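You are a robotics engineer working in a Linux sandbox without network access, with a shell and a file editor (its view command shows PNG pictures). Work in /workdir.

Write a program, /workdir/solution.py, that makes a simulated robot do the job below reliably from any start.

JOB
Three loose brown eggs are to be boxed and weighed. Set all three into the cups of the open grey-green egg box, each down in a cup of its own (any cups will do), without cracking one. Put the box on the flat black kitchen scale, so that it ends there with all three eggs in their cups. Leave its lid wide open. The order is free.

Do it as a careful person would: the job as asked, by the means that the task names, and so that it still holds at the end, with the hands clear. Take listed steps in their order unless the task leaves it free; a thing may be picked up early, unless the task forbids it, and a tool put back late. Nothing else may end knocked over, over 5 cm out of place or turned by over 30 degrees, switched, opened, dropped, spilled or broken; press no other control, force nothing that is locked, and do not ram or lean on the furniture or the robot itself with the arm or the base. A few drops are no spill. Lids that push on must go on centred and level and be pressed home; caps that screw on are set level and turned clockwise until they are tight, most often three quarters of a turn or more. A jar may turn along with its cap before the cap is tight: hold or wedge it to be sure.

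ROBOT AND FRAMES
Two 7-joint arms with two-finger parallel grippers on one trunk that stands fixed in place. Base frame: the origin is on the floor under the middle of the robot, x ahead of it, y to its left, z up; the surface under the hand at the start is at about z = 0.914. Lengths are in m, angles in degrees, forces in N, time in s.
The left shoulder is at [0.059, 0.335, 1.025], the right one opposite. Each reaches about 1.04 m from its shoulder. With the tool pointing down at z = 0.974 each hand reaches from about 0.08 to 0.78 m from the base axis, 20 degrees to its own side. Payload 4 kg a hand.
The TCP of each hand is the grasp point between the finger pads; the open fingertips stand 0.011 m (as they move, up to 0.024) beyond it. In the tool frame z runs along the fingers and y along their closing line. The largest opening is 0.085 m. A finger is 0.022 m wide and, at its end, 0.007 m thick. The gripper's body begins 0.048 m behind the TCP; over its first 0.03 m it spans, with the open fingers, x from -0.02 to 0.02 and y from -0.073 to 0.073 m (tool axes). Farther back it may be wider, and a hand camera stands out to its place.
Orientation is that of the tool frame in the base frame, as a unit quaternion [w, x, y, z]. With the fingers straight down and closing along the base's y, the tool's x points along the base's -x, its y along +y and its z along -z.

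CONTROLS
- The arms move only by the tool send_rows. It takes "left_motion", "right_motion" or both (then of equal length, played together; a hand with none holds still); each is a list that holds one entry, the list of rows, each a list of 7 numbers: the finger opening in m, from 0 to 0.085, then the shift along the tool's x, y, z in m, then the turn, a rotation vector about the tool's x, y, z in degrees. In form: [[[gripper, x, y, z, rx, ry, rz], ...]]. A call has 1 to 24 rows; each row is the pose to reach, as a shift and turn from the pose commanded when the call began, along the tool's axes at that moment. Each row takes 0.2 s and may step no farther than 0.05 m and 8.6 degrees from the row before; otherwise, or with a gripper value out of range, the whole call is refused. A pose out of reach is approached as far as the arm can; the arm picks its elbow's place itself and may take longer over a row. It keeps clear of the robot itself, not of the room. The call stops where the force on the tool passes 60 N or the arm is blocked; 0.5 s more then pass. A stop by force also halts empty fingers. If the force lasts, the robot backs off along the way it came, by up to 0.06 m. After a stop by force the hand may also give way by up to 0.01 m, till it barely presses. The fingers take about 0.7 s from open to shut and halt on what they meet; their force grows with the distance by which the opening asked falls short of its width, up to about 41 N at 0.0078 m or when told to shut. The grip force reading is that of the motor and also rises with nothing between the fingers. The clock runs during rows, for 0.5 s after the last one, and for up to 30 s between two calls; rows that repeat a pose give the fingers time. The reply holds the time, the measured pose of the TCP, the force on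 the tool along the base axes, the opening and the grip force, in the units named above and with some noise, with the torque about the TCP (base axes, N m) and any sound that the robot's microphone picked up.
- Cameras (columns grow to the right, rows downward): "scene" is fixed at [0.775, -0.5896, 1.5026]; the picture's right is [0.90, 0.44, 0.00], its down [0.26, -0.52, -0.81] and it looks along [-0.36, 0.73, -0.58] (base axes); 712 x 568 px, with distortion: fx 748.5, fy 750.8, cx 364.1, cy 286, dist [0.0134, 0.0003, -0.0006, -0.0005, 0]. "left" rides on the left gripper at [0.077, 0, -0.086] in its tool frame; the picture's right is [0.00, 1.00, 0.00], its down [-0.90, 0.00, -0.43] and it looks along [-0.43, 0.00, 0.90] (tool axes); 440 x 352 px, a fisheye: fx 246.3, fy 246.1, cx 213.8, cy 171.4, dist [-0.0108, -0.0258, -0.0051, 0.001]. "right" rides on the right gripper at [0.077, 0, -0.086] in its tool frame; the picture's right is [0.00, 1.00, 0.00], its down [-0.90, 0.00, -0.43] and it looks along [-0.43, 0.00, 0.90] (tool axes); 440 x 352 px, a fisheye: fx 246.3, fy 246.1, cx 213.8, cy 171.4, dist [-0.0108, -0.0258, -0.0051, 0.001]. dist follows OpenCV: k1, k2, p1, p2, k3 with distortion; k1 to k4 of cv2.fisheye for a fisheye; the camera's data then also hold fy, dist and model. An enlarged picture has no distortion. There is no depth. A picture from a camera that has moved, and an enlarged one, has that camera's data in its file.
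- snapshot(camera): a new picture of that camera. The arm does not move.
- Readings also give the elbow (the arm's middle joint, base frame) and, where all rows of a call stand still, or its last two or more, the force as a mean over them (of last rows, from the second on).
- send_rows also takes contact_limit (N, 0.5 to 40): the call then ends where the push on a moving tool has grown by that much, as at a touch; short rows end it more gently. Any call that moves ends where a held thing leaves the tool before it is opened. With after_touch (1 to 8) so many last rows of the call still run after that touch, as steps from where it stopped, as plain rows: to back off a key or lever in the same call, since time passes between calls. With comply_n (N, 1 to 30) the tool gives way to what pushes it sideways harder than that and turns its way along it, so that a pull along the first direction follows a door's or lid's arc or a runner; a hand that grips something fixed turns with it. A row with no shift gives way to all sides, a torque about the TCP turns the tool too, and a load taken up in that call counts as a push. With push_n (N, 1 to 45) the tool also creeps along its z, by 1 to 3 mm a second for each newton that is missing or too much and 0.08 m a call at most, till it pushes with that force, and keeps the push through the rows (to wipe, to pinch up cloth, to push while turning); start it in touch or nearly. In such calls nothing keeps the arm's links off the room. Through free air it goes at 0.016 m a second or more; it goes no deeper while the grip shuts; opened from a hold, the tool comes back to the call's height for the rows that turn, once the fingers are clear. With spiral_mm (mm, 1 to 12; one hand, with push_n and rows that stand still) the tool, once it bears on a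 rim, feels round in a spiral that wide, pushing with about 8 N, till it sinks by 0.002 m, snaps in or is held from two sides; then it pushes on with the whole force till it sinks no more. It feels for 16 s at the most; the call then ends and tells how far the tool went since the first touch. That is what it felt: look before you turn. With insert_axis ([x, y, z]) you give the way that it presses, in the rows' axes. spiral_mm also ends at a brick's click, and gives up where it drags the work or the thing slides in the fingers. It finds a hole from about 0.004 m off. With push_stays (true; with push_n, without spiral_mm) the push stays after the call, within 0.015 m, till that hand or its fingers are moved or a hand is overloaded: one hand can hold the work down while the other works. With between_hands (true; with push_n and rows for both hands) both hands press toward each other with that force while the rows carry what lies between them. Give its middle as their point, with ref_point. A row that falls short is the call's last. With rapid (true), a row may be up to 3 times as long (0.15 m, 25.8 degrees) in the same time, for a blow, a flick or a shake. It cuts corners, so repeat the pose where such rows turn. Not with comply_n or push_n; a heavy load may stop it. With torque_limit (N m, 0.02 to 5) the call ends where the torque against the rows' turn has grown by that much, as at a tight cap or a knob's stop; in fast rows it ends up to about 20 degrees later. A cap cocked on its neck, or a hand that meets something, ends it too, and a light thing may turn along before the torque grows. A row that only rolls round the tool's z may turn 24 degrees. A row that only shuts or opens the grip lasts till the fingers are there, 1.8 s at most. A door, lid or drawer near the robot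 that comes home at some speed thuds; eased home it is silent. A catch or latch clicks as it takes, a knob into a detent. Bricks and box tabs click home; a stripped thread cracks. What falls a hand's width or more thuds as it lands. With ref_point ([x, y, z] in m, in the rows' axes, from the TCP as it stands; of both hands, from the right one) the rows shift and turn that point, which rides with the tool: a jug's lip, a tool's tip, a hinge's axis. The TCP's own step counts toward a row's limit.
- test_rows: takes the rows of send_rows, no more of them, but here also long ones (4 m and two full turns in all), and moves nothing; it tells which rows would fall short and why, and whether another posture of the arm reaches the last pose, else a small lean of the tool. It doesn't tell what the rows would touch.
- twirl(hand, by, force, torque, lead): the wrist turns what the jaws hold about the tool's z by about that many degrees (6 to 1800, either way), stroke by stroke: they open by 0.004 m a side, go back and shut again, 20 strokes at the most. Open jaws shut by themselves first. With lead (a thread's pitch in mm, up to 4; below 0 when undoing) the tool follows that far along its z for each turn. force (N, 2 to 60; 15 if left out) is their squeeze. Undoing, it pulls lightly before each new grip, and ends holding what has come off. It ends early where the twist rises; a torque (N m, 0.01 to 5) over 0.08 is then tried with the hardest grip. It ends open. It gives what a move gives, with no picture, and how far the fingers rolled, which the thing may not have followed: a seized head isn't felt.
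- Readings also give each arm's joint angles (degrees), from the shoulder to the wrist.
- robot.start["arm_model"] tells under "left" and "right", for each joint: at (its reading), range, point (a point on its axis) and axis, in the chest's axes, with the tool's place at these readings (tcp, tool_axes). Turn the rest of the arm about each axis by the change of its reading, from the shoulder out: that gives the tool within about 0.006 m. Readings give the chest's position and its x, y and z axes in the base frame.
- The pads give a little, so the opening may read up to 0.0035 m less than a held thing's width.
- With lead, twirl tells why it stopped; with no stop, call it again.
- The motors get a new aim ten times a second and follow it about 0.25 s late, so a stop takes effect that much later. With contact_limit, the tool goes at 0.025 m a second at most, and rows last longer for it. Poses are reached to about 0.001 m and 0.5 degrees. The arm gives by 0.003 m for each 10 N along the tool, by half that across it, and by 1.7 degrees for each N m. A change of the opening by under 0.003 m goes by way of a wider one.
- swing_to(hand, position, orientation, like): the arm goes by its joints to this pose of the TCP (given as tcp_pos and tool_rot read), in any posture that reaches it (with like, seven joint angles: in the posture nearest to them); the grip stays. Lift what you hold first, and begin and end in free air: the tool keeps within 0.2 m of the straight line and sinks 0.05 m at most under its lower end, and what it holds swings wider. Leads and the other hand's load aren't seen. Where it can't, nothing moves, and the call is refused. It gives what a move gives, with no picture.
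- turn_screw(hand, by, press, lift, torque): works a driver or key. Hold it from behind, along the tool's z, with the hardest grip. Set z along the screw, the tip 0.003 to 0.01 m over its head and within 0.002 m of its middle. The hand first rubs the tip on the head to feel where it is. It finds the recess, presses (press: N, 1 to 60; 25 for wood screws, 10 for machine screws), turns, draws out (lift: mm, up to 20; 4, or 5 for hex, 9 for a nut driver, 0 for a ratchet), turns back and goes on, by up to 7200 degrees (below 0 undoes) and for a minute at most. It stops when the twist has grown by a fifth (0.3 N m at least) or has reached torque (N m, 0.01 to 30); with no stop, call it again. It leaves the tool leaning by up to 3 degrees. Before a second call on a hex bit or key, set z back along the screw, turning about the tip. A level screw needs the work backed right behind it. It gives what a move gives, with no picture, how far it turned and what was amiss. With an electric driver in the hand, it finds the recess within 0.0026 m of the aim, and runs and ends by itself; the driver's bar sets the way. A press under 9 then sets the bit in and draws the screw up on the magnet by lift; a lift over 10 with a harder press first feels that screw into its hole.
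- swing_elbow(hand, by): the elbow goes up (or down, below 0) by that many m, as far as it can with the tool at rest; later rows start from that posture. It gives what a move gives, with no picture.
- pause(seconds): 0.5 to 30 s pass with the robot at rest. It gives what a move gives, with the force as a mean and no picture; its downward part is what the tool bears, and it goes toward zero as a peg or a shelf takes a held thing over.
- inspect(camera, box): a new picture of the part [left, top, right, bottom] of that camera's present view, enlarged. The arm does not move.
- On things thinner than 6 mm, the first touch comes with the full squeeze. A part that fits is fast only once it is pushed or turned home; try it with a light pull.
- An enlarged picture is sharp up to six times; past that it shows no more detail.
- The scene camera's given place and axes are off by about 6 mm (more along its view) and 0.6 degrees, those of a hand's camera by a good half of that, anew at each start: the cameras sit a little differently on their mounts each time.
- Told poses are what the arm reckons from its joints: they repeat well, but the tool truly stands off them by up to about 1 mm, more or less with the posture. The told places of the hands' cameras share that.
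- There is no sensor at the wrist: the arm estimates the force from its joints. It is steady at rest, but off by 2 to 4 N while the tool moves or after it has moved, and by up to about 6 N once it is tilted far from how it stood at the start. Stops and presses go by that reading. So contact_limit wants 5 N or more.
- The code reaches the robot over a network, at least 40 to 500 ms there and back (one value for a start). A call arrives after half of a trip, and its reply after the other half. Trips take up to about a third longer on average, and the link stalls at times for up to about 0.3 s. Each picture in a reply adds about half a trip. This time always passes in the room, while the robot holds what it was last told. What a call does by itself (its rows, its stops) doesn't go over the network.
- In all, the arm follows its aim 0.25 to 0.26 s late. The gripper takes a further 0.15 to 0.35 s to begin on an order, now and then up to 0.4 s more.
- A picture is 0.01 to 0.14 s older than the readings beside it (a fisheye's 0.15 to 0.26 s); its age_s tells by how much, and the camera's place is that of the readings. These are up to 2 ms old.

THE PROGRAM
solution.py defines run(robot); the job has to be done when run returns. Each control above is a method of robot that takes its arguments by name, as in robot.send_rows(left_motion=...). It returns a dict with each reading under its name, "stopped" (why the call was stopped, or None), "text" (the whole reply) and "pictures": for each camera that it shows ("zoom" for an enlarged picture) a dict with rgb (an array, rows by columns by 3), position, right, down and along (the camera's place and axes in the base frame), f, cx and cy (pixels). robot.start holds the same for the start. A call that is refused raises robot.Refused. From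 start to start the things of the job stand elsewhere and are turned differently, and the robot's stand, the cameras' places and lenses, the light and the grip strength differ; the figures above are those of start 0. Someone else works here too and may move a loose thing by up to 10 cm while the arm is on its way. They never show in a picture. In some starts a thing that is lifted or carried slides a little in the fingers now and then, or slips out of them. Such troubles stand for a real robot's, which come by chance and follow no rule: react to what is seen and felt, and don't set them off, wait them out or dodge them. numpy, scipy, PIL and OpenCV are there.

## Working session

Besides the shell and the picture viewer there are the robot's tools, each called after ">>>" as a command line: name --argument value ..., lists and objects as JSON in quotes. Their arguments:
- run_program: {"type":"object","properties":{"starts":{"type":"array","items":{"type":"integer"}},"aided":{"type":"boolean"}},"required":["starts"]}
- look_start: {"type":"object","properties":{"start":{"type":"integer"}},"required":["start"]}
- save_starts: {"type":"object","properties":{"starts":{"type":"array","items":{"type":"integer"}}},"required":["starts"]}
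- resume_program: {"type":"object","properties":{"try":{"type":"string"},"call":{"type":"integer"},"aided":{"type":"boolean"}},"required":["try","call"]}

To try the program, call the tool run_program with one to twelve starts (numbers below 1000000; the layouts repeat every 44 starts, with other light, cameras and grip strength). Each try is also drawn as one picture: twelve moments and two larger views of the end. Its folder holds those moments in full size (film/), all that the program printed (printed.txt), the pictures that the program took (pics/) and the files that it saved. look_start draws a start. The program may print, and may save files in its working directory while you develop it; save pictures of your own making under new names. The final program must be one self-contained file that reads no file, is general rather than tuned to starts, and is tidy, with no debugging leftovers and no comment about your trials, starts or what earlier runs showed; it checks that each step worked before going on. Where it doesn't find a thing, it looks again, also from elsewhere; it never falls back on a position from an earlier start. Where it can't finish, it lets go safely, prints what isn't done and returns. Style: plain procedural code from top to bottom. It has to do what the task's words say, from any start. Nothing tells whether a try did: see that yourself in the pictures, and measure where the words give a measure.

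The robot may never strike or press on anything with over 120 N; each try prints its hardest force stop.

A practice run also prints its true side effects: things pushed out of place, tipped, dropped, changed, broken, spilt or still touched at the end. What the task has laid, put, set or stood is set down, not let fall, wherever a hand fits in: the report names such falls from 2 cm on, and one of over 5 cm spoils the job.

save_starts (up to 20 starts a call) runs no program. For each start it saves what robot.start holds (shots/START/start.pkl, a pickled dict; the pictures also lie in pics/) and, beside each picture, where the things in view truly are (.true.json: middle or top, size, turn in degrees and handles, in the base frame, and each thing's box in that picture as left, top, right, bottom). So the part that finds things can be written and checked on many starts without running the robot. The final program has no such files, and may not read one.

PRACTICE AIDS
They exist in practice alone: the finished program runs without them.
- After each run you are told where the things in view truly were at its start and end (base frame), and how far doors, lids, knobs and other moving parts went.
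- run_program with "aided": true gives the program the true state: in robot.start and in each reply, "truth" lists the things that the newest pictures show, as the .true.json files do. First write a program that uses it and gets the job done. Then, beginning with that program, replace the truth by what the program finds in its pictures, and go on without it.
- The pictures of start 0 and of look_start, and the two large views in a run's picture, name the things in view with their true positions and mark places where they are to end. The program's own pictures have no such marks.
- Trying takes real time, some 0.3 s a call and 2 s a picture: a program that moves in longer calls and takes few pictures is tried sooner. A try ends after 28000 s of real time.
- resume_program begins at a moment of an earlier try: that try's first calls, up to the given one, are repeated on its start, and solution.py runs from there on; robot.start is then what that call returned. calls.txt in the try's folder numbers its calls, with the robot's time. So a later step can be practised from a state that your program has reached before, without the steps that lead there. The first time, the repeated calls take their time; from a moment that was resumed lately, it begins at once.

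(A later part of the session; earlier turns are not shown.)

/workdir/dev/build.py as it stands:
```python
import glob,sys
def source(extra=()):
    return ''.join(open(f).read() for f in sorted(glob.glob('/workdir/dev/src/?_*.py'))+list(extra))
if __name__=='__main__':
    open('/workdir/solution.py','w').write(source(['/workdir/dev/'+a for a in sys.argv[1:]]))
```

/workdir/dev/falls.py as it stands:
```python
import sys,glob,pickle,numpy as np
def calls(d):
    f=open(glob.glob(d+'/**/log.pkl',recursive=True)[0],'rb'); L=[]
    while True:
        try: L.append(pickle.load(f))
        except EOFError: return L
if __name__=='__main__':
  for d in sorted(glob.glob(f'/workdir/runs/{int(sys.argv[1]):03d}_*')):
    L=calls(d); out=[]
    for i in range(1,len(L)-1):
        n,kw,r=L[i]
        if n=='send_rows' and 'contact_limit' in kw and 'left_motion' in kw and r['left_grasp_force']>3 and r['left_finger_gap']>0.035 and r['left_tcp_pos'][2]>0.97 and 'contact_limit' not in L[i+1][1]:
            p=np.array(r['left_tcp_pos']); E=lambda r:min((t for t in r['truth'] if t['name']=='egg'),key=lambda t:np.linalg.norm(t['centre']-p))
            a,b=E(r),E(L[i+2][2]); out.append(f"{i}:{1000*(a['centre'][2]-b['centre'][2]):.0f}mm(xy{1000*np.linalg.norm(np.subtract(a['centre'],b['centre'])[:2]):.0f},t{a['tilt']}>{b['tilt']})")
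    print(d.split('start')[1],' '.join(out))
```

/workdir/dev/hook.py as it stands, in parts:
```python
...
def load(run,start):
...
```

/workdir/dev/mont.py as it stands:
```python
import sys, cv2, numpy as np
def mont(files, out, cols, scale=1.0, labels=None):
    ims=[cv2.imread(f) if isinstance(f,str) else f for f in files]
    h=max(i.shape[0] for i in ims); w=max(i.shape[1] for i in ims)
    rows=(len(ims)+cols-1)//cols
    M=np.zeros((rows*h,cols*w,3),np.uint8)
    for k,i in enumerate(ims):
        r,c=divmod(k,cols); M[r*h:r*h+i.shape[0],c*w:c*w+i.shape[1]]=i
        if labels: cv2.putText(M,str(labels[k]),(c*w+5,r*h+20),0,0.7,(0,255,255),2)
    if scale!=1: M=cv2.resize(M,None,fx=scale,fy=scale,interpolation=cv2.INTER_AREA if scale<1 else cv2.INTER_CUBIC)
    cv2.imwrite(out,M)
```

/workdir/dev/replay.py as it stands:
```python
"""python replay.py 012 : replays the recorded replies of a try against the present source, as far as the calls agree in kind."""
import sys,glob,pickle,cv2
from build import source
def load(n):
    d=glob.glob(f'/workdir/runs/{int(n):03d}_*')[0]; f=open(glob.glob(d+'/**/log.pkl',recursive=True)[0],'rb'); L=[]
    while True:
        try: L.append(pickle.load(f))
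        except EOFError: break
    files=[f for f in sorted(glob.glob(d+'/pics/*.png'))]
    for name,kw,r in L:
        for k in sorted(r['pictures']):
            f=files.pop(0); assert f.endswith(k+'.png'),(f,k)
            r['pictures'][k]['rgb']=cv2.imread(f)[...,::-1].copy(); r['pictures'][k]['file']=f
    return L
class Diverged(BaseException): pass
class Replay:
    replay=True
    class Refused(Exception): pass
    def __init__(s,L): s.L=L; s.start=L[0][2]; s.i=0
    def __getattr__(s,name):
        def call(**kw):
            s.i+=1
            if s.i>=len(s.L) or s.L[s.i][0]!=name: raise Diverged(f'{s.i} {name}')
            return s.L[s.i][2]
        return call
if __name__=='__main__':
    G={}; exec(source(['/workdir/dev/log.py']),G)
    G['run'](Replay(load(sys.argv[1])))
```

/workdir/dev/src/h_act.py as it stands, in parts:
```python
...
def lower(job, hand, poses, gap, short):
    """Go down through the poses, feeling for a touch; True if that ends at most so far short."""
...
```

```bash
cd /workdir/dev; tail -14 ../runs/044_start117/log.txt | cut -c1-230; python - <<'E'
from hook import *
L=load(44,117)
for i,(n,k,r) in enumerate(L):
    if i>=41 and n=='send_rows' and 'left_motion' in k:
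        e=[t for t in r.get('truth',[]) if t['name']=='egg' and abs(t['centre'][0]-0.7)<0.05]
        print(i,r['clock'],round(1000*k['left_motion'][0][-1][0],1),'gap',r['left_finger_gap'],'F',r['left_grasp_force'],r['left_wrist_force'],r['left_tcp_pos'],[(t['centre'],t['yaw'],t['tilt']) for t in e],[l for l in r['text'].split('\n') if 'sound' in l.lower() or 'crack' in l.lower()])
E
```

```text
     box [0.774, 0.228, 0.932] y-59 t16 m0.63 err[-1, -4, -2] y0 t-0
     egg [0.701, 0.116, 0.934] ax[0.6, 0.8, -0.2] m0.99 err[3, 0, -1] 3d cup None
     egg [0.443, -0.151, 0.933] ax[0.9, 0.4, -0.2] m0.96 err[1, -1, 0] 13d cup None
     egg [0.441, -0.098, 0.935] ax[0.0, 0.0, 1.0] m0.99 err[2, -1, 0] 1d cup None
[37 54s] next_plan (1s) egg left final=True cost 3.6 grip [0.7, 0.11, 0.95, 27.89, 34.03, 50.66] place [0.72, 0.27, 0.99, 17.47, -28.82, 121.23] cup 0
[40 65s] look_at_egg (0s) [0.697, 0.116, 0.935] ax[0.6, 0.8, -0.2] m0.99 err[-1, 0, -1] 3d
[43 72s] lower (0s) True off [0.4, -0.2, 0.0] gap 59.9 F 0.0 w [-1.5, -0.8, 2.6]
[48 79s] grip_egg (0s) True gap 41.3 F 18.5 w [-1.4, -1.3, 0.7]
[49 80s] take_egg (0s) egg left final=True cost 1.7 grip [0.69, 0.11, 0.95, 22.94, 27.75, 50.42] place [0.72, 0.27, 0.99, 21.79, -35.94, 121.23] cup 0
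[51 84s] look_at_held_egg (0s) True [0.726, 0.258, 1.041] ax[-0.0, 0.0, -1.0] m0.00 err[0, -1, 1] 0d in hand [3.0, 0.1, 15.7] gap 41.3 F 15.5 w [-1.3, -1.1, 3.4]
[51 84s] look_at_box (0s) True m0.71 s1.13
[51 84s] carry_egg (0s) ([0.721, 0.27, 0.99, 22.14, -36.566, 121.195], np.int64(0)) box [0.774, 0.229, 0.932] y-59 t16 m0.71 err[0, -3, -2] y0 t-0
[54 90s] lower (0s) True off [-0.1, 0.0, -0.3] gap 41.3 F 15.3 w [-1.7, -0.8, 4.4]
[56 92s] set_egg_down (0s) True
41 68.2 59.4 gap 0.0599 F 0.1 [-1.2, -0.5, 1.2] [0.6925, 0.111, 1.0097] [([0.701, 0.121, 0.934], 143.0, 101)] []
42 69.4 59.4 gap 0.0599 F 0.0 [-2.2, -0.3, 1.6] [0.6924, 0.1113, 0.9847] [([0.701, 0.121, 0.934], 143.0, 101)] []
43 71.8 59.4 gap 0.0599 F 0.0 [-1.5, -0.8, 2.6] [0.6931, 0.1111, 0.9496] [([0.701, 0.121, 0.934], 143.0, 101)] []
44 73.0 55.0 gap 0.0551 F 0.1 [-2.1, -0.2, 2.5] [0.6931, 0.1109, 0.9495] [([0.701, 0.121, 0.934], 143.0, 101)] []
45 74.6 50.8 gap 0.0513 F 0.0 [-1.8, -1.1, 1.7] [0.6931, 0.111, 0.9495] [([0.701, 0.121, 0.934], 143.0, 101)] []
46 76.3 46.6 gap 0.0473 F 0.1 [-1.5, -0.2, 1.1] [0.6931, 0.1109, 0.9495] [([0.701, 0.121, 0.934], 143.0, 101)] []
47 77.6 42.4 gap 0.0421 F 0.2 [-1.3, -0.5, 1.1] [0.6931, 0.111, 0.9495] [([0.702, 0.121, 0.934], 143.0, 102)] []
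48 78.6 37.2 gap 0.0413 F 18.5 [-1.4, -1.3, 0.7] [0.693, 0.1109, 0.9497] [([0.702, 0.121, 0.934], 143.0, 102)] []
49 79.8 37.2 gap 0.0413 F 18.7 [-2.1, -0.1, 0.2] [0.6931, 0.1109, 0.9748] [([0.702, 0.121, 0.959], 143.0, 102)] []
50 83.9 37.2 gap 0.0413 F 15.5 [-1.3, -1.1, 3.4] [0.7192, 0.2688, 1.0504] [([0.726, 0.259, 1.034], -138.0, 179)] []
52 85.6 37.2 gap 0.0413 F 14.8 [-2.3, 0.7, 1.5] [0.7309, 0.2763, 1.0499] [([0.738, 0.267, 1.034], -138.0, 180)] []
53 86.6 37.2 gap 0.0413 F 15.0 [-1.4, 0.2, 4.4] [0.73, 0.2756, 1.0314] [([0.737, 0.266, 1.016], -138.0, 179)] []
54 89.7 37.2 gap 0.0413 F 15.3 [-1.7, -0.8, 4.4] [0.7205, 0.2698, 0.9897] [([0.728, 0.26, 0.974], -138.0, 179)] []
55 90.7 49.4 gap 0.05 F 0.1 [-1.3, -1.9, 3.5] [0.7207, 0.2703, 0.9908] [([0.727, 0.263, 0.963], -140.0, 166)] []
56 92.3 49.4 gap 0.05 F 0.2 [-2.1, -0.5, 4.2] [0.7206, 0.2701, 1.0503] [([0.727, 0.263, 0.963], -140.0, 166)] []
```

```bash
cd /workdir/dev; cat > ../solution.py <<'E'
def run(robot):
    s = robot.start
    print(s['clock'], s['left_finger_gap'], s['left_grasp_force'], s['left_wrist_force'], s['left_tcp_pos'], s['left_tool_rot'])
    print([(t['centre'], t['yaw'], t['tilt']) for t in s.get('truth', []) if t['name'] == 'egg'][:1])
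    print(s['text'][:300].replace('\n', ' | '), [l for l in s['text'].split('\n') if 'sound' in l.lower() or 'crack' in l.lower()])
E
```

```text
(no output)
```

>>> resume_program --try "043_start117" --call 47 --aided true

```text
start 117: the program ran to its end; ended at 78 s after 0 calls; force stops 0; side effects: eggs doesn't lie flat; picture: runs/045_start117/film.png
truly, at the start (base frame, m): egg middle [0.701, 0.121, 0.934], turned 143.0 degrees; egg box middle [0.675, -0.119, 0.943], turned -54.0 degrees; egg middle [0.439, -0.097, 0.941], turned 24.0 degrees; egg middle [0.447, -0.147, 0.933], turned -51.0 degrees; kitchen scale pan top [0.773, 0.23, 0.932], turned -90.0 degrees; tea towel middle [0.499, 0.31, 0.917], its own corners [[0.404, 0.172, 0.915], [0.41, 0.171, 0.917], [0.41, 0.181, 0.918], [0.407, 0.182, 0.919]], 26% lying open; egg box lid middle [0.767, -0.053, 0.935], turned to 150.0 degrees (shut 0.0, open 150.0); kitchen scale tare button middle [0.669, 0.175, 0.933], slid to -0.0 (shut 0.0, open 0.002)
truly, at the end (base frame, m): egg middle [0.701, 0.121, 0.934], turned 143.0 degrees; egg box middle [0.777, 0.234, 0.961], turned -60.0 degrees; egg middle [0.439, -0.097, 0.941], turned 24.0 degrees; egg middle [0.447, -0.147, 0.933], turned -51.0 degrees; kitchen scale pan top [0.773, 0.23, 0.932], turned -90.0 degrees; kitchen scale middle [0.755, 0.23, 0.923], turned -90.0 degrees; egg box lid middle [0.876, 0.29, 0.953], turned to 150.0 degrees (shut 0.0, open 150.0); tea towel middle [0.499, 0.31, 0.917], its own corners [[0.404, 0.172, 0.915], [0.41, 0.171, 0.917], [0.41, 0.181, 0.918], [0.407, 0.182, 0.919]], 26% lying open; oven glove middle [0.799, 0.471, 0.928], turned 5.0 degrees; dip dish middle [1.03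, -0.05, 0.929], turned -90.0 degrees; glass storage jar middle [1.09, 0.11, 0.996], turned -90.0 degrees; lid middle [1.09, 0.11, 1.081], turned -90.0 degrees; funnel middle [1.08, 0.27, 0.976], turned -90.0 degrees
truly, parts that move: egg box lid turns from 0 (shut) to 150 (open) degrees: 150 at the start, 150 to 150 on the way, 150 at the end; kitchen scale tare button slides from 0 (shut) to 2 (open) mm: -0 at the start, -0 to -0 on the way, -0 at the end
78.2 0.0497 1.8 [-1.5, -0.4, -0.1] [0.6921, 0.1113, 0.949] [0.28, -0.396, 0.865, 0.131]
[([0.701, 0.121, 0.934], 143.0, 101)]
clock: 78.2 | left_tcp_pos: [0.6921, 0.1113, 0.949] | left_tool_rot: [0.28, -0.396, 0.865, 0.131] | left_wrist_force: [-1.5, -0.4, -0.1] | left_mean force: [-1.71, -0.12, 0.23] | left_ft_torque: [-0.01, -0.26, -0.33] | left_finger_gap: 0.0497 | left_grasp_force: 1.8 | left_joint angles: [24.8, 53.1, -24.7, 55.6, 56 []
```

>>> resume_program --try "043_start117" --call 48 --aided true

```text
start 117: the program ran to its end; ended at 79 s after 0 calls; force stops 0; side effects: eggs egg4 broken; eggs doesn't lie flat; picture: runs/046_start117/film.png
truly, at the start (base frame, m): egg middle [0.701, 0.121, 0.934], turned 143.0 degrees; egg box middle [0.675, -0.119, 0.943], turned -54.0 degrees; egg middle [0.439, -0.097, 0.941], turned 24.0 degrees; egg middle [0.447, -0.147, 0.933], turned -51.0 degrees; kitchen scale pan top [0.773, 0.23, 0.932], turned -90.0 degrees; tea towel middle [0.499, 0.31, 0.917], its own corners [[0.404, 0.172, 0.915], [0.41, 0.171, 0.917], [0.41, 0.181, 0.918], [0.407, 0.182, 0.919]], 26% lying open; egg box lid middle [0.767, -0.053, 0.935], turned to 150.0 degrees (shut 0.0, open 150.0); kitchen scale tare button middle [0.669, 0.175, 0.933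], slid to -0.0 (shut 0.0, open 0.002)
truly, at the end (base frame, m): egg middle [0.701, 0.121, 0.934], turned 143.0 degrees; egg box middle [0.777, 0.234, 0.961], turned -60.0 degrees; egg middle [0.439, -0.097, 0.941], turned 24.0 degrees; egg middle [0.447, -0.147, 0.933], turned -51.0 degrees; kitchen scale tare button middle [0.669, 0.175, 0.933], slid to -0.0 (shut 0.0, open 0.002); kitchen scale middle [0.755, 0.23, 0.923], turned -90.0 degrees; egg box lid middle [0.876, 0.29, 0.953], turned to 150.0 degrees (shut 0.0, open 150.0); tea towel middle [0.499, 0.31, 0.917], its own corners [[0.404, 0.172, 0.915], [0.41, 0.171, 0.917], [0.41, 0.181, 0.918], [0.407, 0.182, 0.919]], 26% lying open; oven glove middle [0.799, 0.471, 0.928], turned 5.0 degrees; dip dish middle [1.03, -0.05, 0.929], turned -90.0 degrees; glass storage jar middle [1.09, 0.11, 0.996], turned -90.0 degrees; lid middle [1.09, 0.11, 1.081], turned -90.0 degrees; funnel middle [1.08, 0.27, 0.976], turned -90.0 degrees
truly, parts that move: egg box lid turns from 0 (shut) to 150 (open) degrees: 150 at the start, 150 to 150 on the way, 150 at the end; kitchen scale tare button slides from 0 (shut) to 2 (open) mm: -0 at the start, -0 to -0 on the way, -0 at the end
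79.1 0.0408 13.6 [-1.9, -0.8, 0.8] [0.6921, 0.1113, 0.9491] [0.28, -0.396, 0.865, 0.131]
[([0.701, 0.121, 0.934], 143.0, 101)]
clock: 79.1 | left_tcp_pos: [0.6921, 0.1113, 0.9491] | left_tool_rot: [0.28, -0.396, 0.865, 0.131] | left_wrist_force: [-1.9, -0.8, 0.8] | left_mean force: [-1.59, -0.63, 0.46] | left_ft_torque: [-0.03, -0.25, -0.32] | left_finger_gap: 0.0408 | left_grasp_force: 13.6 | left_joint angles: [24.8, 53.1, -24.7, 55.6, 5 []
```

```bash
cd /workdir/dev; cat > ../solution.py <<'E'
def run(robot):
    s = robot.start
    print(s['clock'], s['left_finger_gap'], s['left_grasp_force'], s['left_wrist_force'], s['left_tcp_pos'])
E
ls -la ../runs/043_start117 ../runs/045_start117; cat ../runs/045_start117/calls.txt | tail -3
```

```text
../runs/043_start117:
total 1488
drwxr-xr-x   4 agent agent    4096 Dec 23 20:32 .
drwxr-xr-x 123 agent agent    4096 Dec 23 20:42 ..
-rw-r--r--   1 agent agent    7929 Jan  1  1970 calls.txt
drwxr-xr-x   2 agent agent    4096 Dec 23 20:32 film
-rw-r--r--   1 agent agent 1401937 Jan  1  1970 film.png
drwxr-xr-x   2 agent agent   20480 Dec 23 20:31 pics
-rw-r--r--   1 agent agent      51 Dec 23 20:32 printed.txt
-rw-r--r--   1 agent agent   71957 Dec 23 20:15 solution.py

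../runs/045_start117:
total 1376
drwxr-xr-x   3 agent agent    4096 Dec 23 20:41 .
drwxr-xr-x 123 agent agent    4096 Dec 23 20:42 ..
-rw-r--r--   1 agent agent     898 Jan  1  1970 calls.txt
drwxr-xr-x   2 agent agent    4096 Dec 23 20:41 film
-rw-r--r--   1 agent agent 1381541 Jan  1  1970 film.png
-rw-r--r--   1 agent agent     446 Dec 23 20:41 printed.txt
-rw-r--r--   1 agent agent     399 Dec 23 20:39 solution.py
45 75.9 s send_rows
46 76.7 s send_rows
47 78.2 s send_rows
```

>>> resume_program --try "043_start117" --call 46

```text
start 117: the program ran to its end; ended at 77 s after 0 calls; force stops 0; side effects: eggs doesn't lie flat; picture: runs/047_start117/film.png
truly, at the start (base frame, m): egg middle [0.701, 0.121, 0.934], turned 143.0 degrees; egg box middle [0.675, -0.119, 0.943], turned -54.0 degrees; egg middle [0.439, -0.097, 0.941], turned 24.0 degrees; egg middle [0.447, -0.147, 0.933], turned -51.0 degrees; kitchen scale pan top [0.773, 0.23, 0.932], turned -90.0 degrees; tea towel middle [0.499, 0.31, 0.917], its own corners [[0.404, 0.172, 0.915], [0.41, 0.171, 0.917], [0.41, 0.181, 0.918], [0.407, 0.182, 0.919]], 26% lying open; egg box lid middle [0.767, -0.053, 0.935], turned to 150.0 degrees (shut 0.0, open 150.0); kitchen scale tare button middle [0.669, 0.175, 0.933], slid to -0.0 (shut 0.0, open 0.002)
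truly, at the end (base frame, m): egg middle [0.701, 0.121, 0.934], turned 143.0 degrees; egg box middle [0.777, 0.234, 0.961], turned -60.0 degrees; egg middle [0.439, -0.097, 0.941], turned 24.0 degrees; egg middle [0.447, -0.147, 0.933], turned -51.0 degrees; kitchen scale pan top [0.773, 0.23, 0.932], turned -90.0 degrees; kitchen scale middle [0.755, 0.23, 0.923], turned -90.0 degrees; egg box lid middle [0.876, 0.29, 0.953], turned to 150.0 degrees (shut 0.0, open 150.0); tea towel middle [0.499, 0.31, 0.917], its own corners [[0.404, 0.172, 0.915], [0.41, 0.171, 0.917], [0.41, 0.181, 0.918], [0.407, 0.182, 0.919]], 26% lying open; oven glove middle [0.799, 0.471, 0.928], turned 5.0 degrees; dip dish middle [1.03, -0.05, 0.929], turned -90.0 degrees; glass storage jar middle [1.09, 0.11, 0.996], turned -90.0 degrees; lid middle [1.09, 0.11, 1.081], turned -90.0 degrees; funnel middle [1.08, 0.27, 0.976], turned -90.0 degrees
truly, parts that move: egg box lid turns from 0 (shut) to 150 (open) degrees: 150 at the start, 150 to 150 on the way, 150 at the end; kitchen scale tare button slides from 0 (shut) to 2 (open) mm: -0 at the start, -0 to -0 on the way, -0 at the end
76.7 0.0473 0.1 [-2.0, 0.4, 0.3] [0.6921, 0.1113, 0.949]
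```

>>> resume_program --try "043_start117" --call 45

```text
start 117: the program ran to its end; ended at 76 s after 0 calls; force stops 0; side effects: eggs doesn't lie flat; picture: runs/048_start117/film.png
truly, at the start (base frame, m): egg middle [0.701, 0.121, 0.934], turned 143.0 degrees; egg box middle [0.675, -0.119, 0.943], turned -54.0 degrees; egg middle [0.439, -0.097, 0.941], turned 24.0 degrees; egg middle [0.447, -0.147, 0.933], turned -51.0 degrees; kitchen scale pan top [0.773, 0.23, 0.932], turned -90.0 degrees; tea towel middle [0.499, 0.31, 0.917], its own corners [[0.404, 0.172, 0.915], [0.41, 0.171, 0.917], [0.41, 0.181, 0.918], [0.407, 0.182, 0.919]], 26% lying open; egg box lid middle [0.767, -0.053, 0.935], turned to 150.0 degrees (shut 0.0, open 150.0); kitchen scale tare button middle [0.669, 0.175, 0.933], slid to -0.0 (shut 0.0, open 0.002)
truly, at the end (base frame, m): egg middle [0.701, 0.121, 0.934], turned 143.0 degrees; egg box middle [0.777, 0.234, 0.961], turned -60.0 degrees; egg middle [0.439, -0.097, 0.941], turned 24.0 degrees; egg middle [0.447, -0.147, 0.933], turned -51.0 degrees; kitchen scale pan top [0.773, 0.23, 0.932], turned -90.0 degrees; kitchen scale middle [0.755, 0.23, 0.923], turned -90.0 degrees; egg box lid middle [0.876, 0.29, 0.953], turned to 150.0 degrees (shut 0.0, open 150.0); tea towel middle [0.499, 0.31, 0.917], its own corners [[0.404, 0.172, 0.915], [0.41, 0.171, 0.917], [0.41, 0.181, 0.918], [0.407, 0.182, 0.919]], 26% lying open; oven glove middle [0.799, 0.471, 0.928], turned 5.0 degrees; dip dish middle [1.03, -0.05, 0.929], turned -90.0 degrees; glass storage jar middle [1.09, 0.11, 0.996], turned -90.0 degrees; lid middle [1.09, 0.11, 1.081], turned -90.0 degrees; funnel middle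 [1.08, 0.27, 0.976], turned -90.0 degrees
truly, parts that move: egg box lid turns from 0 (shut) to 150 (open) degrees: 150 at the start, 150 to 150 on the way, 150 at the end; kitchen scale tare button slides from 0 (shut) to 2 (open) mm: -0 at the start, -0 to -0 on the way, -0 at the end
75.9 0.0516 0.1 [-2.3, -0.1, 0.7] [0.6921, 0.1113, 0.949]
```

>>> resume_program --try "043_start117" --call 44

```text
start 117: the program ran to its end; ended at 74 s after 0 calls; force stops 0; side effects: eggs doesn't lie flat; picture: runs/049_start117/film.png
truly, at the start (base frame, m): egg middle [0.701, 0.121, 0.934], turned 143.0 degrees; egg box middle [0.675, -0.119, 0.943], turned -54.0 degrees; egg middle [0.439, -0.097, 0.941], turned 24.0 degrees; egg middle [0.447, -0.147, 0.933], turned -51.0 degrees; kitchen scale pan top [0.773, 0.23, 0.932], turned -90.0 degrees; tea towel middle [0.499, 0.31, 0.917], its own corners [[0.404, 0.172, 0.915], [0.41, 0.171, 0.917], [0.41, 0.181, 0.918], [0.407, 0.182, 0.919]], 26% lying open; egg box lid middle [0.767, -0.053, 0.935], turned to 150.0 degrees (shut 0.0, open 150.0); kitchen scale tare button middle [0.669, 0.175, 0.933], slid to -0.0 (shut 0.0, open 0.002)
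truly, at the end (base frame, m): egg middle [0.701, 0.121, 0.934], turned 143.0 degrees; egg box middle [0.777, 0.234, 0.961], turned -60.0 degrees; egg middle [0.439, -0.097, 0.941], turned 24.0 degrees; egg middle [0.447, -0.147, 0.933], turned -51.0 degrees; kitchen scale pan top [0.773, 0.23, 0.932], turned -90.0 degrees; kitchen scale middle [0.755, 0.23, 0.923], turned -90.0 degrees; egg box lid middle [0.876, 0.29, 0.953], turned to 150.0 degrees (shut 0.0, open 150.0); tea towel middle [0.499, 0.31, 0.917], its own corners [[0.404, 0.172, 0.915], [0.41, 0.171, 0.917], [0.41, 0.181, 0.918], [0.407, 0.182, 0.919]], 26% lying open; oven glove middle [0.799, 0.471, 0.928], turned 5.0 degrees; dip dish middle [1.03, -0.05, 0.929], turned -90.0 degrees; glass storage jar middle [1.09, 0.11, 0.996], turned -90.0 degrees; lid middle [1.09, 0.11, 1.081], turned -90.0 degrees; funnel middle [1.08, 0.27, 0.976], turned -90.0 degrees
truly, parts that move: egg box lid turns from 0 (shut) to 150 (open) degrees: 150 at the start, 150 to 150 on the way, 150 at the end; kitchen scale tare button slides from 0 (shut) to 2 (open) mm: -0 at the start, -0 to -0 on the way, -0 at the end
74.4 0.0548 0.1 [-2.7, -0.4, 0.5] [0.6921, 0.1113, 0.949]
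```

```bash
cd /workdir/dev; cat > ../solution.py <<'E'
def show(tag, s):
    print(tag, s.get('clock'), s.get('left_finger_gap'), s.get('left_grasp_force'), s.get('left_wrist_force'), end=' ; ')
def run(robot):
    show('start', robot.start)
    for i in range(3):
        show('snap', robot.snapshot(camera='left'))
    for i in range(3):
        show('pause', robot.pause(seconds=0.5))
E
```

```text
(no output)
```

>>> resume_program --try "043_start117" --call 47

```text
start 117: the program ran to its end; ended at 82 s after 6 calls; force stops 0; side effects: eggs doesn't lie flat; picture: runs/050_start117/film.png
truly, at the start (base frame, m): egg middle [0.701, 0.121, 0.934], turned 143.0 degrees; egg box middle [0.675, -0.119, 0.943], turned -54.0 degrees; egg middle [0.439, -0.097, 0.941], turned 24.0 degrees; egg middle [0.447, -0.147, 0.933], turned -51.0 degrees; kitchen scale pan top [0.773, 0.23, 0.932], turned -90.0 degrees; tea towel middle [0.499, 0.31, 0.917], its own corners [[0.404, 0.172, 0.915], [0.41, 0.171, 0.917], [0.41, 0.181, 0.918], [0.407, 0.182, 0.919]], 26% lying open; egg box lid middle [0.767, -0.053, 0.935], turned to 150.0 degrees (shut 0.0, open 150.0); kitchen scale tare button middle [0.669, 0.175, 0.933], slid to -0.0 (shut 0.0, open 0.002)
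truly, at the end (base frame, m): egg middle [0.701, 0.121, 0.934], turned 143.0 degrees; egg box middle [0.777, 0.234, 0.961], turned -60.0 degrees; egg middle [0.439, -0.097, 0.941], turned 24.0 degrees; egg middle [0.447, -0.147, 0.933], turned -51.0 degrees; kitchen scale tare button middle [0.669, 0.175, 0.933], slid to -0.0 (shut 0.0, open 0.002); kitchen scale middle [0.755, 0.23, 0.923], turned -90.0 degrees; egg box lid middle [0.876, 0.29, 0.953], turned to 150.0 degrees (shut 0.0, open 150.0); tea towel middle [0.499, 0.31, 0.917], its own corners [[0.404, 0.172, 0.915], [0.41, 0.171, 0.917], [0.41, 0.181, 0.918], [0.407, 0.182, 0.919]], 26% lying open; oven glove middle [0.799, 0.471, 0.928], turned 5.0 degrees; dip dish middle [1.03, -0.05, 0.929], turned -90.0 degrees; glass storage jar middle [1.09, 0.11, 0.996], turned -90.0 degrees; lid middle [1.09, 0.11, 1.081], turned -90.0 degrees; funnel middle [1.08, 0.27, 0.976], turned -90.0 degrees
truly, parts that move: egg box lid turns from 0 (shut) to 150 (open) degrees: 150 at the start, 150 to 150 on the way, 150 at the end; kitchen scale tare button slides from 0 (shut) to 2 (open) mm: -0 at the start, -0 to -0 on the way, -0 at the end
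start 78.2 0.0497 1.8 [-1.5, -0.4, -0.1] ; snap None None None None ; snap None None None None ; snap None None None None ; pause 79.9 0.0424 0.1 [-2.0, -0.5, 0.7] ; pause 81.0 0.0424 0.2 [-1.9, -0.7, 1.4] ; pause 82.2 0.0424 0.0 [-1.9, -0.5, 1.3] ;
```

```bash
cd /workdir/dev; for r in 020 021 022 023 024 025 026 027 028 029 030 031 032 033 034 035 036 037; do echo "== $r: $(tail -n +1 ../runs/${r}_start101/printed.txt | tr '\n' '|' | cut -c1-330)"; done
```

```text
== 020: The box is on the scale with all three eggs in their cups.|
== 021: clock: 151.7|left_tcp_pos: [0.374, -0.3162, 0.9496]|left_tool_rot: [0.172, 0.959, 0.151, -0.17]|left_wrist_force: [0.2, 1.3, -0.4]|left_ft_torque: [-0.27, -0.03, 0.17]|left_finger_gap: 0.0601|left_grasp_force: 0.1|left_joint angles: [-114.4, -62.6, -124.1, 39.2, -75.4, 93.0, -53.3]|left_elbow: [0.201, -0.0192, 1.2141]|right_tcp_
== 022: clock: 153.0|left_tcp_pos: [0.3737, -0.3165, 0.9495]|left_tool_rot: [0.171, 0.958, 0.152, -0.171]|left_wrist_force: [0.5, 1.4, -0.7]|left_mean force: [0.4, 1.33, -0.63]|left_ft_torque: [-0.3, 0.09, 0.06]|left_finger_gap: 0.0417|left_grasp_force: 15.0|left_joint angles: [-114.4, -62.6, -124.1, 39.1, -75.4, 93.0, -53.5]|left_elbow
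== 023: clock: 154.0|left_tcp_pos: [0.3736, -0.3164, 0.9493]|left_tool_rot: [0.171, 0.958, 0.152, -0.171]|left_wrist_force: [1.1, 1.2, -0.8]|left_ft_torque: [-0.43, -0.03, 0.1]|left_finger_gap: 0.041|left_grasp_force: 0.1|left_joint angles: [-114.4, -62.6, -124.0, 39.1, -75.4, 93.0, -53.5]|left_elbow: [0.201, -0.0192, 1.2141]|right_tcp_
== 024: 46.0: gap 46.0 F 0.0 -> 0.1 t153.0  |45.5: gap 46.0 F 0.0 -> 0.1 t156.3  |45.0: gap 46.0 F 0.1 -> 0.1 t159.6  |44.5: gap 44.9 F 0.0 -> 0.1 t163.4  |44.0: gap 44.9 F 0.1 -> 0.1 t166.6  |43.5: gap 44.1 F 0.0 -> 0.0 t170.8  |43.0: gap 42.9 F 0.1 -> 0.0 t174.6  |42.5: gap 42.9 F 0.0 -> 0.0 t177.9  |42.0: gap 42.9 F 0.1 -> 0.0 t181.1
== 025: 40.4: gap 41.7 F 14.7 -> 0.1 t153.0 CRASH |
== 026: 30.0/0.1>0.0 CRASH|
== 027: 56.0: 56.2/0.0>0.1 w[0.5, 1.3, -0.9] [0.365, -0.324, 0.933]|52.0: 51.9/0.0>0.1 w[0.3, 1.1, -0.9] [0.365, -0.324, 0.933]|48.0: 48.0/0.0>0.1 w[0.6, 1.5, -0.9] [0.365, -0.324, 0.933]|44.5: 44.9/0.1>0.0 w[0.3, 1.5, -0.2] [0.365, -0.324, 0.933]|40.4: 42.1/3.9>3.0 w[0.1, 1.4, -0.2] [0.366, -0.324, 0.933]|60.0: 60.5/0.0>0.1 w[0.0, 1.6,
== 028: staged |0.0: 43.7/0.1 42.1/3.0 42.1/17.6 |1.5: 43.7/0.2 42.1/3.9 41.7/13.1 |-1.5: 43.7/0.0 42.1/3.0 42.1/17.4 |3.0: 43.7/0.1 42.1/3.6 42.1/17.7 |-3.0: 43.7/0.0 41.0/0.1 40.6/9.2 |2.0: 43.3/0.0 40.6/0.0 40.2/8.4 |-2.0: 44.1/0.1 41.0/0.0 40.2/7.2 |4.5: 43.3/0.1 40.6/0.1 40.2/8.4 |-4.5: 44.1/0.1 40.2/0.2 40.2/8.2 |1.0: 43.3/0.0 40.
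== 029: |37.3: t153.7 42.1/15.7 42.1/15.4 42.1/15.7 42.1/15.9|
== 030: |41.3: t153.0 42.1/0.0 42.1/0.1 42.1/0.0 42.1/0.1|
== 031: |48: t153.0 48.0/0.0 |40.4: t154.6 42.1/38.1 42.1/3.6 42.1/3.8 42.1/3.1|
== 032: ['stopped', 'text', 'every row is in reach', 'pictures'] every row is in reach|
== 033: 0.005 |42.1:16,16,16 |42.1:17,16,17 |42.1:16,16,16 |42.1:16,16,16 |42.1:16,16,17 |42.1:16,15,16 |42.1:16,16,17 |42.1:16,16,16|0.004 |42.1:12,13,13 |42.1:12,12,12 |41.7:11,11,12 |42.1:12,12,13 |42.1:12,13,12 |42.1:12,11,12 |42.1:12,12,12 |42.1:12,12,12|0.003 |42.1:9,9,8 |42.1:8,8,8 |42.1:8,8,7 |42.1:8,8,8 |42.1:8,8,7 |42.1:8,8,8 
== 034: 0.004 |1.5 41.7>41.7:12,12,12 |-1.5 42.1>42.1:12,12,13 |2.0 42.1>42.1:12,12,12 |-2.0 42.1>42.1:12,12,12 |3.0 42.1>42.1:13,13,13 |-3.0 42.1>42.1:12,12,12 |1.0 42.1>42.1:12,12,12 |-1.0 42.1>42.1:12,12,12|0.0028 |1.5 42.1>42.1:5,5,6 |-1.5 42.1>42.1:8,7,7 |2.0 42.1>42.1:8,9,8 |-2.0 42.1>42.1:7,8,7 |3.0 42.1>42.1:9,8,8 |-3.0 42.1>42.
== 035: |44.5: t153.0 44.9/0.0 |40.4: t158.8 42.1/2.9 t160.1 42.1/3.1 t161.4 42.1/3.0 t162.7 42.1/1.9|
== 036: |39.5: t153.0 42.1/5.2 t154.3 42.1/5.6 t155.6 42.1/6.0 t156.8 42.1/5.9|
== 037: |37.3: t153.7 42.1/15.4 t155.0 42.1/15.8 t156.3 42.1/16.2 t157.5 42.1/16.1|
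```

```bash
cd /workdir/dev; python - <<'E'
from falls import calls
import glob,numpy as np
for d in sorted(glob.glob('/workdir/runs/042_*'))[:12]:
    L=calls(d); out=[]; prev=None; pg={}
    for i,(n,k,r) in enumerate(L):
        if n=='send_rows':
            h='left' if 'left_motion' in k else 'right'; rows=k[h+'_motion'][0]; g=rows[-1][0]
            if len(rows)==1 and 0.03<g<pg.get(h,0): out.append(f"{1000*(r[h+'_finger_gap']-g):+.1f}/{r['clock']-prev:.1f}")
            pg[h]=g
        if 'clock' in r: prev=r['clock']
    print(d[-2:],*out[:15])
E
cat > ../solution.py <<'E'
import numpy as np
def opening(robot):
    p = robot.snapshot(camera='right')['pictures']['right']
    g = p['rgb'][246:252, :, 1].mean(0); dark = g < 0.45 * np.median(g[200:228])
    a = 214 - np.argmax(dark[214::-1]); b = 214 + np.argmax(dark[214:])
    return b - a
def run(robot):
    s = 1
    for gap in (60, 55.8, 51.6, 47.4, 43.2, 39, 60, 56.8, 53.6, 50.4, 48.4, 60, 55, 50, 45, 40):
        s = -s
        r = robot.send_rows(right_motion=[[[gap / 1000, 0, 0, 0.002 * s, 0, 0, 0]]])
        seq = [int(opening(robot)) for _ in range(7 if gap != 60 else 0)]
        q = robot.pause(seconds=0.5)
        print(gap, r['right_finger_gap'], r['right_grasp_force'], seq, q['right_finger_gap'], round(q['clock'] - r['clock'], 1))
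E
```

```text
88 +0.1/2.0 +0.4/1.3 -0.3/2.4 +0.0/1.6 +2.8/1.5 -0.1/1.8 -0.1/1.3 +0.2/1.5 +0.8/1.9 +3.9/1.3 +0.1/2.0 +0.7/1.8 -0.3/1.8 +0.0/1.7 +3.6/2.0
89 +0.1/1.7 +0.5/1.5 +0.5/2.1 -0.2/2.0 +3.5/1.4 +0.1/2.0 +0.5/1.3 -0.2/1.4 +0.2/1.6 +3.1/2.1 +0.1/1.9 +0.5/1.5 -0.2/1.5 +0.2/1.7 +4.2/1.8
90 +0.2/1.5 +0.4/2.1 -0.2/2.1 +0.0/1.6 +3.6/2.0 +0.2/1.5 +0.4/1.7 -0.2/1.3 +0.0/1.7 +3.6/1.8 -0.3/2.0 +0.1/1.6 +0.1/1.5 +0.5/1.4 +3.6/1.5
91 +0.1/1.5 +0.4/1.2 -0.1/1.6 +0.1/1.3 +3.5/1.1 +0.1/1.7 +0.3/1.1 -0.2/1.2 +0.1/1.2 +3.8/1.2 +0.1/1.6 +0.3/1.6 -0.2/1.2 +8.0/1.3 +1.0/0.7
92 -0.3/1.0 -0.1/1.3 +0.3/1.2 +0.4/1.7 +3.6/1.2 +0.1/1.7 +0.5/1.0 -0.4/1.4 +0.1/1.4 +4.3/1.2 +0.1/1.7 +0.5/1.5 -0.4/1.7 +0.1/1.2 +3.6/1.7
93 +0.2/1.5 +0.4/1.0 +0.7/1.4 +0.4/1.0 +3.2/1.2 +0.2/1.4 +0.4/1.0 +0.7/1.5 -0.4/1.0 +3.6/1.0 +0.2/1.5 +2.4/1.5 +0.2/0.7 +0.4/1.2 +4.1/1.2
94 -0.1/1.5 +0.4/0.8 -0.2/1.8 +0.0/1.2 +3.2/1.5 +0.3/1.4 +0.4/1.7 -0.2/1.7 +0.0/1.3 +4.4/1.3 -0.2/1.3 +0.0/1.3 +4.4/1.1 -0.1/1.5 +0.0/0.7
95 -0.3/1.7 +0.3/1.3 +0.5/1.7 +0.7/1.5 +2.7/1.2 +12.2/1.4 +0.5/0.8 -0.2/1.2 +9.2/1.5 +1.5/0.8 +4.6/1.2 +0.2/1.2 +0.4/1.0 +0.1/1.6 +0.4/0.8
96 +0.1/1.9 +0.3/1.5 -0.2/1.9 +0.1/1.8 +3.5/1.8 -0.0/1.5 +0.2/1.5 +0.5/1.4 -0.0/1.3 +3.7/1.4 +0.1/1.3 +0.3/1.4 +0.6/1.8 +0.1/1.7 +3.1/1.5
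97 +0.2/1.2 +0.4/1.3 +0.5/1.9 -0.6/1.8 +3.7/1.2 +0.2/1.9 +0.4/1.8 +0.2/1.7 +0.4/1.4 +3.1/1.8 +0.0/1.5 +0.2/1.3 +0.3/1.4 +0.2/2.1 +3.5/1.8
98 +0.1/1.2 +0.5/1.7 -0.2/1.0 +0.2/1.3 +2.3/1.2 -0.3/1.7 +0.1/1.3 +0.1/1.2 +0.5/1.7 +2.7/1.2 +0.1/1.5 +0.5/1.0 +0.9/1.5 +0.9/0.8 +3.1/1.7
99 -0.2/1.2 -0.1/1.4 +0.0/1.2 +0.1/1.7 +3.5/1.9 -0.2/1.2 -0.1/1.4 +2.6/1.5 +0.5/0.8 +3.5/1.3 -0.2/1.7 -0.1/1.3 -0.0/1.3 +0.5/1.7 +3.9/1.0
```

>>> resume_program --try "043_start117" --call 44

```text
start 117: the program ran to its end; ended at 131 s after 123 calls; force stops 0; side effects: eggs doesn't lie flat; picture: runs/051_start117/film.png
truly, at the start (base frame, m): egg middle [0.701, 0.121, 0.934], turned 143.0 degrees; egg box middle [0.675, -0.119, 0.943], turned -54.0 degrees; egg middle [0.439, -0.097, 0.941], turned 24.0 degrees; egg middle [0.447, -0.147, 0.933], turned -51.0 degrees; kitchen scale pan top [0.773, 0.23, 0.932], turned -90.0 degrees; tea towel middle [0.499, 0.31, 0.917], its own corners [[0.404, 0.172, 0.915], [0.41, 0.171, 0.917], [0.41, 0.181, 0.918], [0.407, 0.182, 0.919]], 26% lying open; egg box lid middle [0.767, -0.053, 0.935], turned to 150.0 degrees (shut 0.0, open 150.0); kitchen scale tare button middle [0.669, 0.175, 0.933], slid to -0.0 (shut 0.0, open 0.002)
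truly, at the end (base frame, m): egg middle [0.701, 0.121, 0.934], turned 143.0 degrees; egg box middle [0.777, 0.234, 0.961], turned -60.0 degrees; egg middle [0.439, -0.097, 0.941], turned 24.0 degrees; egg middle [0.447, -0.147, 0.933], turned -51.0 degrees; kitchen scale tare button middle [0.669, 0.175, 0.933], slid to -0.0 (shut 0.0, open 0.002); kitchen scale middle [0.755, 0.23, 0.923], turned -90.0 degrees; egg box lid middle [0.876, 0.29, 0.953], turned to 150.0 degrees (shut 0.0, open 150.0); tea towel middle [0.499, 0.31, 0.917], its own corners [[0.404, 0.172, 0.915], [0.41, 0.171, 0.917], [0.41, 0.181, 0.918], [0.407, 0.182, 0.919]], 26% lying open; oven glove middle [0.799, 0.471, 0.928], turned 5.0 degrees; dip dish middle [1.03, -0.05, 0.929], turned -90.0 degrees; glass storage jar middle [1.09, 0.11, 0.996], turned -90.0 degrees; lid middle [1.09, 0.11, 1.081], turned -90.0 degrees; funnel middle [1.08, 0.27, 0.976], turned -90.0 degrees
truly, parts that move: egg box lid turns from 0 (shut) to 150 (open) degrees: 150 at the start, 150 to 150 on the way, 150 at the end; kitchen scale tare button slides from 0 (shut) to 2 (open) mm: -0 at the start, -0 to -0 on the way, -0 at the end
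60 0.0605 0.0 [] 0.0605 1.1
55.8 0.0564 0.1 [120, 119, 119, 120, 120, 119, 119] 0.0564 2.5
51.6 0.0524 0.2 [111, 111, 111, 111, 111, 111, 111] 0.0524 2.4
47.4 0.0481 0.0 [102, 102, 102, 102, 102, 102, 102] 0.0481 2.4
43.2 0.0429 0.0 [91, 91, 91, 91, 91, 91, 91] 0.0429 2.5
39 0.0389 0.0 [83, 83, 83, 83, 83, 83, 83] 0.0389 2.4
60 0.0599 0.0 [] 0.0599 1.1
56.8 0.0567 0.1 [122, 117, 122, 122, 122, 122, 122] 0.0567 2.5
53.6 0.054 0.0 [115, 115, 115, 115, 115, 115, 115] 0.054 2.5
50.4 0.0508 0.1 [108, 108, 108, 108, 108, 108, 108] 0.0508 2.4
48.4 0.0491 0.1 [105, 105, 104, 105, 104, 105, 105] 0.0491 2.4
60 0.0599 0.0 [] 0.0599 1.2
55 0.0551 0.0 [117, 117, 117, 117, 117, 117, 117] 0.0551 2.4
50 0.05 0.1 [106, 107, 107, 107, 106, 107, 107] 0.05 2.4
45 0.0456 0.0 [97, 97, 97, 97, 97, 97, 97] 0.0456 2.4
40 0.0405 0.0 [86, 86, 86, 86, 86, 86, 86] 0.0405 2.4
```

```bash
cd /workdir/dev; cat > ../solution.py <<'E'
import numpy as np
def run(robot):
    s = 1
    for name, step, move, rows in (('pure4.2', 4.2, 0, 1), ('move4.2', 4.2, 0.0015, 1), ('pure7', 7, 0, 1), ('pure4.2x3rows', 4.2, 0, 3), ('pure2', 2, 0, 1), ('move2', 2, 0.0015, 1)):
        out = []
        for rep in range(4):
            r = robot.send_rows(right_motion=[[[0.075, 0, 0, 0, 0, 0, 0]]])
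            r = robot.pause(seconds=0.5)
            for k in range(1, 7):
                gap = 75 - step * k; s = -s; t = r['clock']
                r = robot.send_rows(right_motion=[[[gap / 1000, 0, 0, move * s, 0, 0, 0]] * rows])
                out.append(f"{1000 * r['right_finger_gap'] - gap:+.1f}/{r['clock'] - t:.1f}")
        print(name, *out)
E
```

```text
(no output)
```

>>> run_program --starts '[95]' --aided true

```text
start 95: the program ran to its end; ended at 254 s after 192 calls; force stops 0; side effects: eggs doesn't lie flat; picture: runs/052_start95/film.png
truly, at the start (base frame, m): egg middle [0.606, -0.044, 0.933], turned 156.0 degrees; egg box middle [0.415, -0.064, 0.943], turned 155.0 degrees; egg middle [0.557, 0.061, 0.941], turned -17.0 degrees; egg middle [0.433, -0.361, 0.933], turned -67.0 degrees; kitchen scale pan top [0.723, 0.28, 0.932], turned -90.0 degrees; egg box lid middle [0.367, -0.167, 0.935], turned to 150.0 degrees (shut 0.0, open 150.0); kitchen scale tare button middle [0.619, 0.225, 0.933], slid to -0.0 (shut 0.0, open 0.002); tea towel middle [0.449, 0.36, 0.917], its own corners [[0.354, 0.222, 0.915], [0.36, 0.221, 0.917], [0.36, 0.231, 0.918], [0.357, 0.232, 0.919]], 26% lying open; skimmer middle [0.765, -0.335, 0.923], turned 1.0 degrees; kitchen scale middle [0.705, 0.28, 0.923], turned -90.0 degrees; raw chicken nugget middle [0.692, -0.486, 0.933], turned 94.0 degrees; raw chicken nugget middle [0.65, -0.52, 0.933], turned -89.0 degrees
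truly, at the end (base frame, m): egg middle [0.606, -0.044, 0.933], turned 156.0 degrees; egg box middle [0.415, -0.064, 0.943], turned 155.0 degrees; egg middle [0.557, 0.061, 0.941], turned -17.0 degrees; egg middle [0.433, -0.361, 0.933], turned -67.0 degrees; kitchen scale pan top [0.723, 0.28, 0.932], turned -90.0 degrees; egg box lid middle [0.367, -0.167, 0.935], turned to 150.0 degrees (shut 0.0, open 150.0); kitchen scale tare button middle [0.619, 0.225, 0.933], slid to -0.0 (shut 0.0, open 0.002); tea towel middle [0.449, 0.36, 0.917], its own corners [[0.354, 0.222, 0.915], [0.36, 0.221, 0.917], [0.36, 0.231, 0.918], [0.357, 0.232, 0.919]], 26% lying open; skimmer middle [0.765, -0.335, 0.923], turned 1.0 degrees; kitchen scale middle [0.705, 0.28, 0.923], turned -90.0 degrees; raw chicken nugget middle [0.692, -0.486, 0.933], turned 94.0 degrees; raw chicken nugget middle [0.65, -0.52, 0.933], turned -89.0 degrees
truly, parts that move: egg box lid turns from 0 (shut) to 150 (open) degrees: 150 at the start, 150 to 150 on the way, 150 at the end; kitchen scale tare button slides from 0 (shut) to 2 (open) mm: -0 at the start, -0 to -0 on the way, -0 at the end
pure4.2 +0.4/1.2 +0.6/1.7 +0.0/1.1 +0.2/1.6 +0.5/0.8 +0.6/1.0 +0.4/1.7 +0.6/0.9 +0.0/1.3 +0.2/1.2 +0.5/1.2 -0.2/1.0 +0.0/1.9 +0.2/1.3 +0.4/1.0 +0.6/1.1 -0.4/1.8 +0.2/1.3 +9.6/1.5 +0.6/0.8 +0.9/1.7 +1.0/1.4 +0.0/0.8 +0.2/1.3
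move4.2 +14.0/1.4 +0.6/0.8 -0.4/1.3 -0.2/1.3 +0.0/1.3 +0.2/1.3 +0.4/1.3 +0.6/1.3 +0.0/1.2 +8.2/1.5 +0.5/0.8 -0.2/1.3 +0.8/1.3 +0.6/1.5 +0.0/0.8 +0.2/1.3 +0.5/1.3 +0.6/1.3 +0.4/1.3 +0.6/1.2 +0.0/1.3 +0.2/1.4 +0.5/1.3 +0.6/1.3
pure7 +0.4/1.2 +0.2/1.2 +0.5/0.9 +0.2/1.2 +0.4/1.2 +0.2/1.2 +0.0/1.2 -0.2/1.0 +0.0/1.1 -0.3/1.3 +0.0/1.2 +0.2/1.3 +0.4/1.6 +0.6/1.7 +0.5/1.0 +0.6/1.0 +0.4/1.2 -0.2/1.2 +0.0/1.2 +0.6/1.7 +0.5/1.1 +0.6/1.2 +0.4/1.6 -0.6/1.2
pure4.2x3rows +0.0/1.2 +0.2/1.7 +0.4/1.5 +0.6/1.4 +0.0/1.6 +0.2/1.4 +0.4/1.7 +0.6/1.6 +0.0/2.1 +0.2/1.7 +0.5/1.6 +0.6/1.6 +0.8/1.5 -0.2/1.6 +0.0/1.2 +0.2/1.6 +0.5/1.6 +0.6/2.1 +0.8/1.6 -0.2/1.6 +0.0/1.2 +0.2/1.6 +0.5/1.4 +0.2/1.9
pure2 +8.2/1.4 +0.2/1.2 +0.2/1.4 -0.2/1.3 +0.6/1.5 +0.3/1.8 +0.6/1.4 +0.6/1.3 +0.6/1.6 +0.7/1.4 +0.6/1.8 +0.3/1.4 +0.6/1.3 +0.2/1.2 +0.6/1.4 +0.7/1.4 +0.6/1.6 -0.2/1.3 +5.0/1.8 +0.2/1.3 +0.6/1.4 +0.2/1.3 +0.6/1.5 +0.6/1.9
move2 +0.6/1.3 +10.6/1.3 +0.2/1.3 +0.7/1.3 +0.6/1.4 +0.6/1.5 +0.6/1.3 +14.3/1.3 +0.2/0.8 +0.2/1.6 +0.2/1.5 +0.3/1.7 +0.6/1.3 +0.6/1.8 +2.6/1.5 +0.7/0.8 +0.6/1.8 +0.6/1.3 +0.2/1.3 +0.2/1.3 -0.2/1.4 -0.2/1.3 +0.6/1.3 +0.6/1.7
```

```bash
cd /workdir/dev; cat > gripexp.py <<'E'
import sys
open('/workdir/solution.py','w').write('''
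def step(robot, gap, rows=1):
    r = robot.send_rows(left_motion=[[[gap / 1000, 0, 0, 0, 0, 0, 0]] * rows])
    bad = [l for l in r['text'].split('\\n') if 'sound' in l.lower() or 'heard' in l.lower() or 'crack' in l.lower() or 'crash' in l.lower()]
    if bad: print('BROKE at', gap, r['left_finger_gap'], r['left_grasp_force'], bad); raise SystemExit
    return f"{1000 * r['left_finger_gap']:.1f}/{r['left_grasp_force']:.0f}"
def run(robot):
    try:
        for seq, reps in %s:
            print(seq, end=': ')
            for rep in range(reps):
                out = [step(robot, g, 3 if i < len(seq) - 1 else 1) for i, g in enumerate(seq)]
                print(out[-1], end=' ', flush=True)
                step(robot, seq[-1], 2)
            print()
    except SystemExit: pass
''' % sys.argv[1])
E
python gripexp.py "[((56,a),4) for a in (37.2,36.6,36.0,35.4,34.8,34.2,33.6)]"
```

```text
(no output)
```

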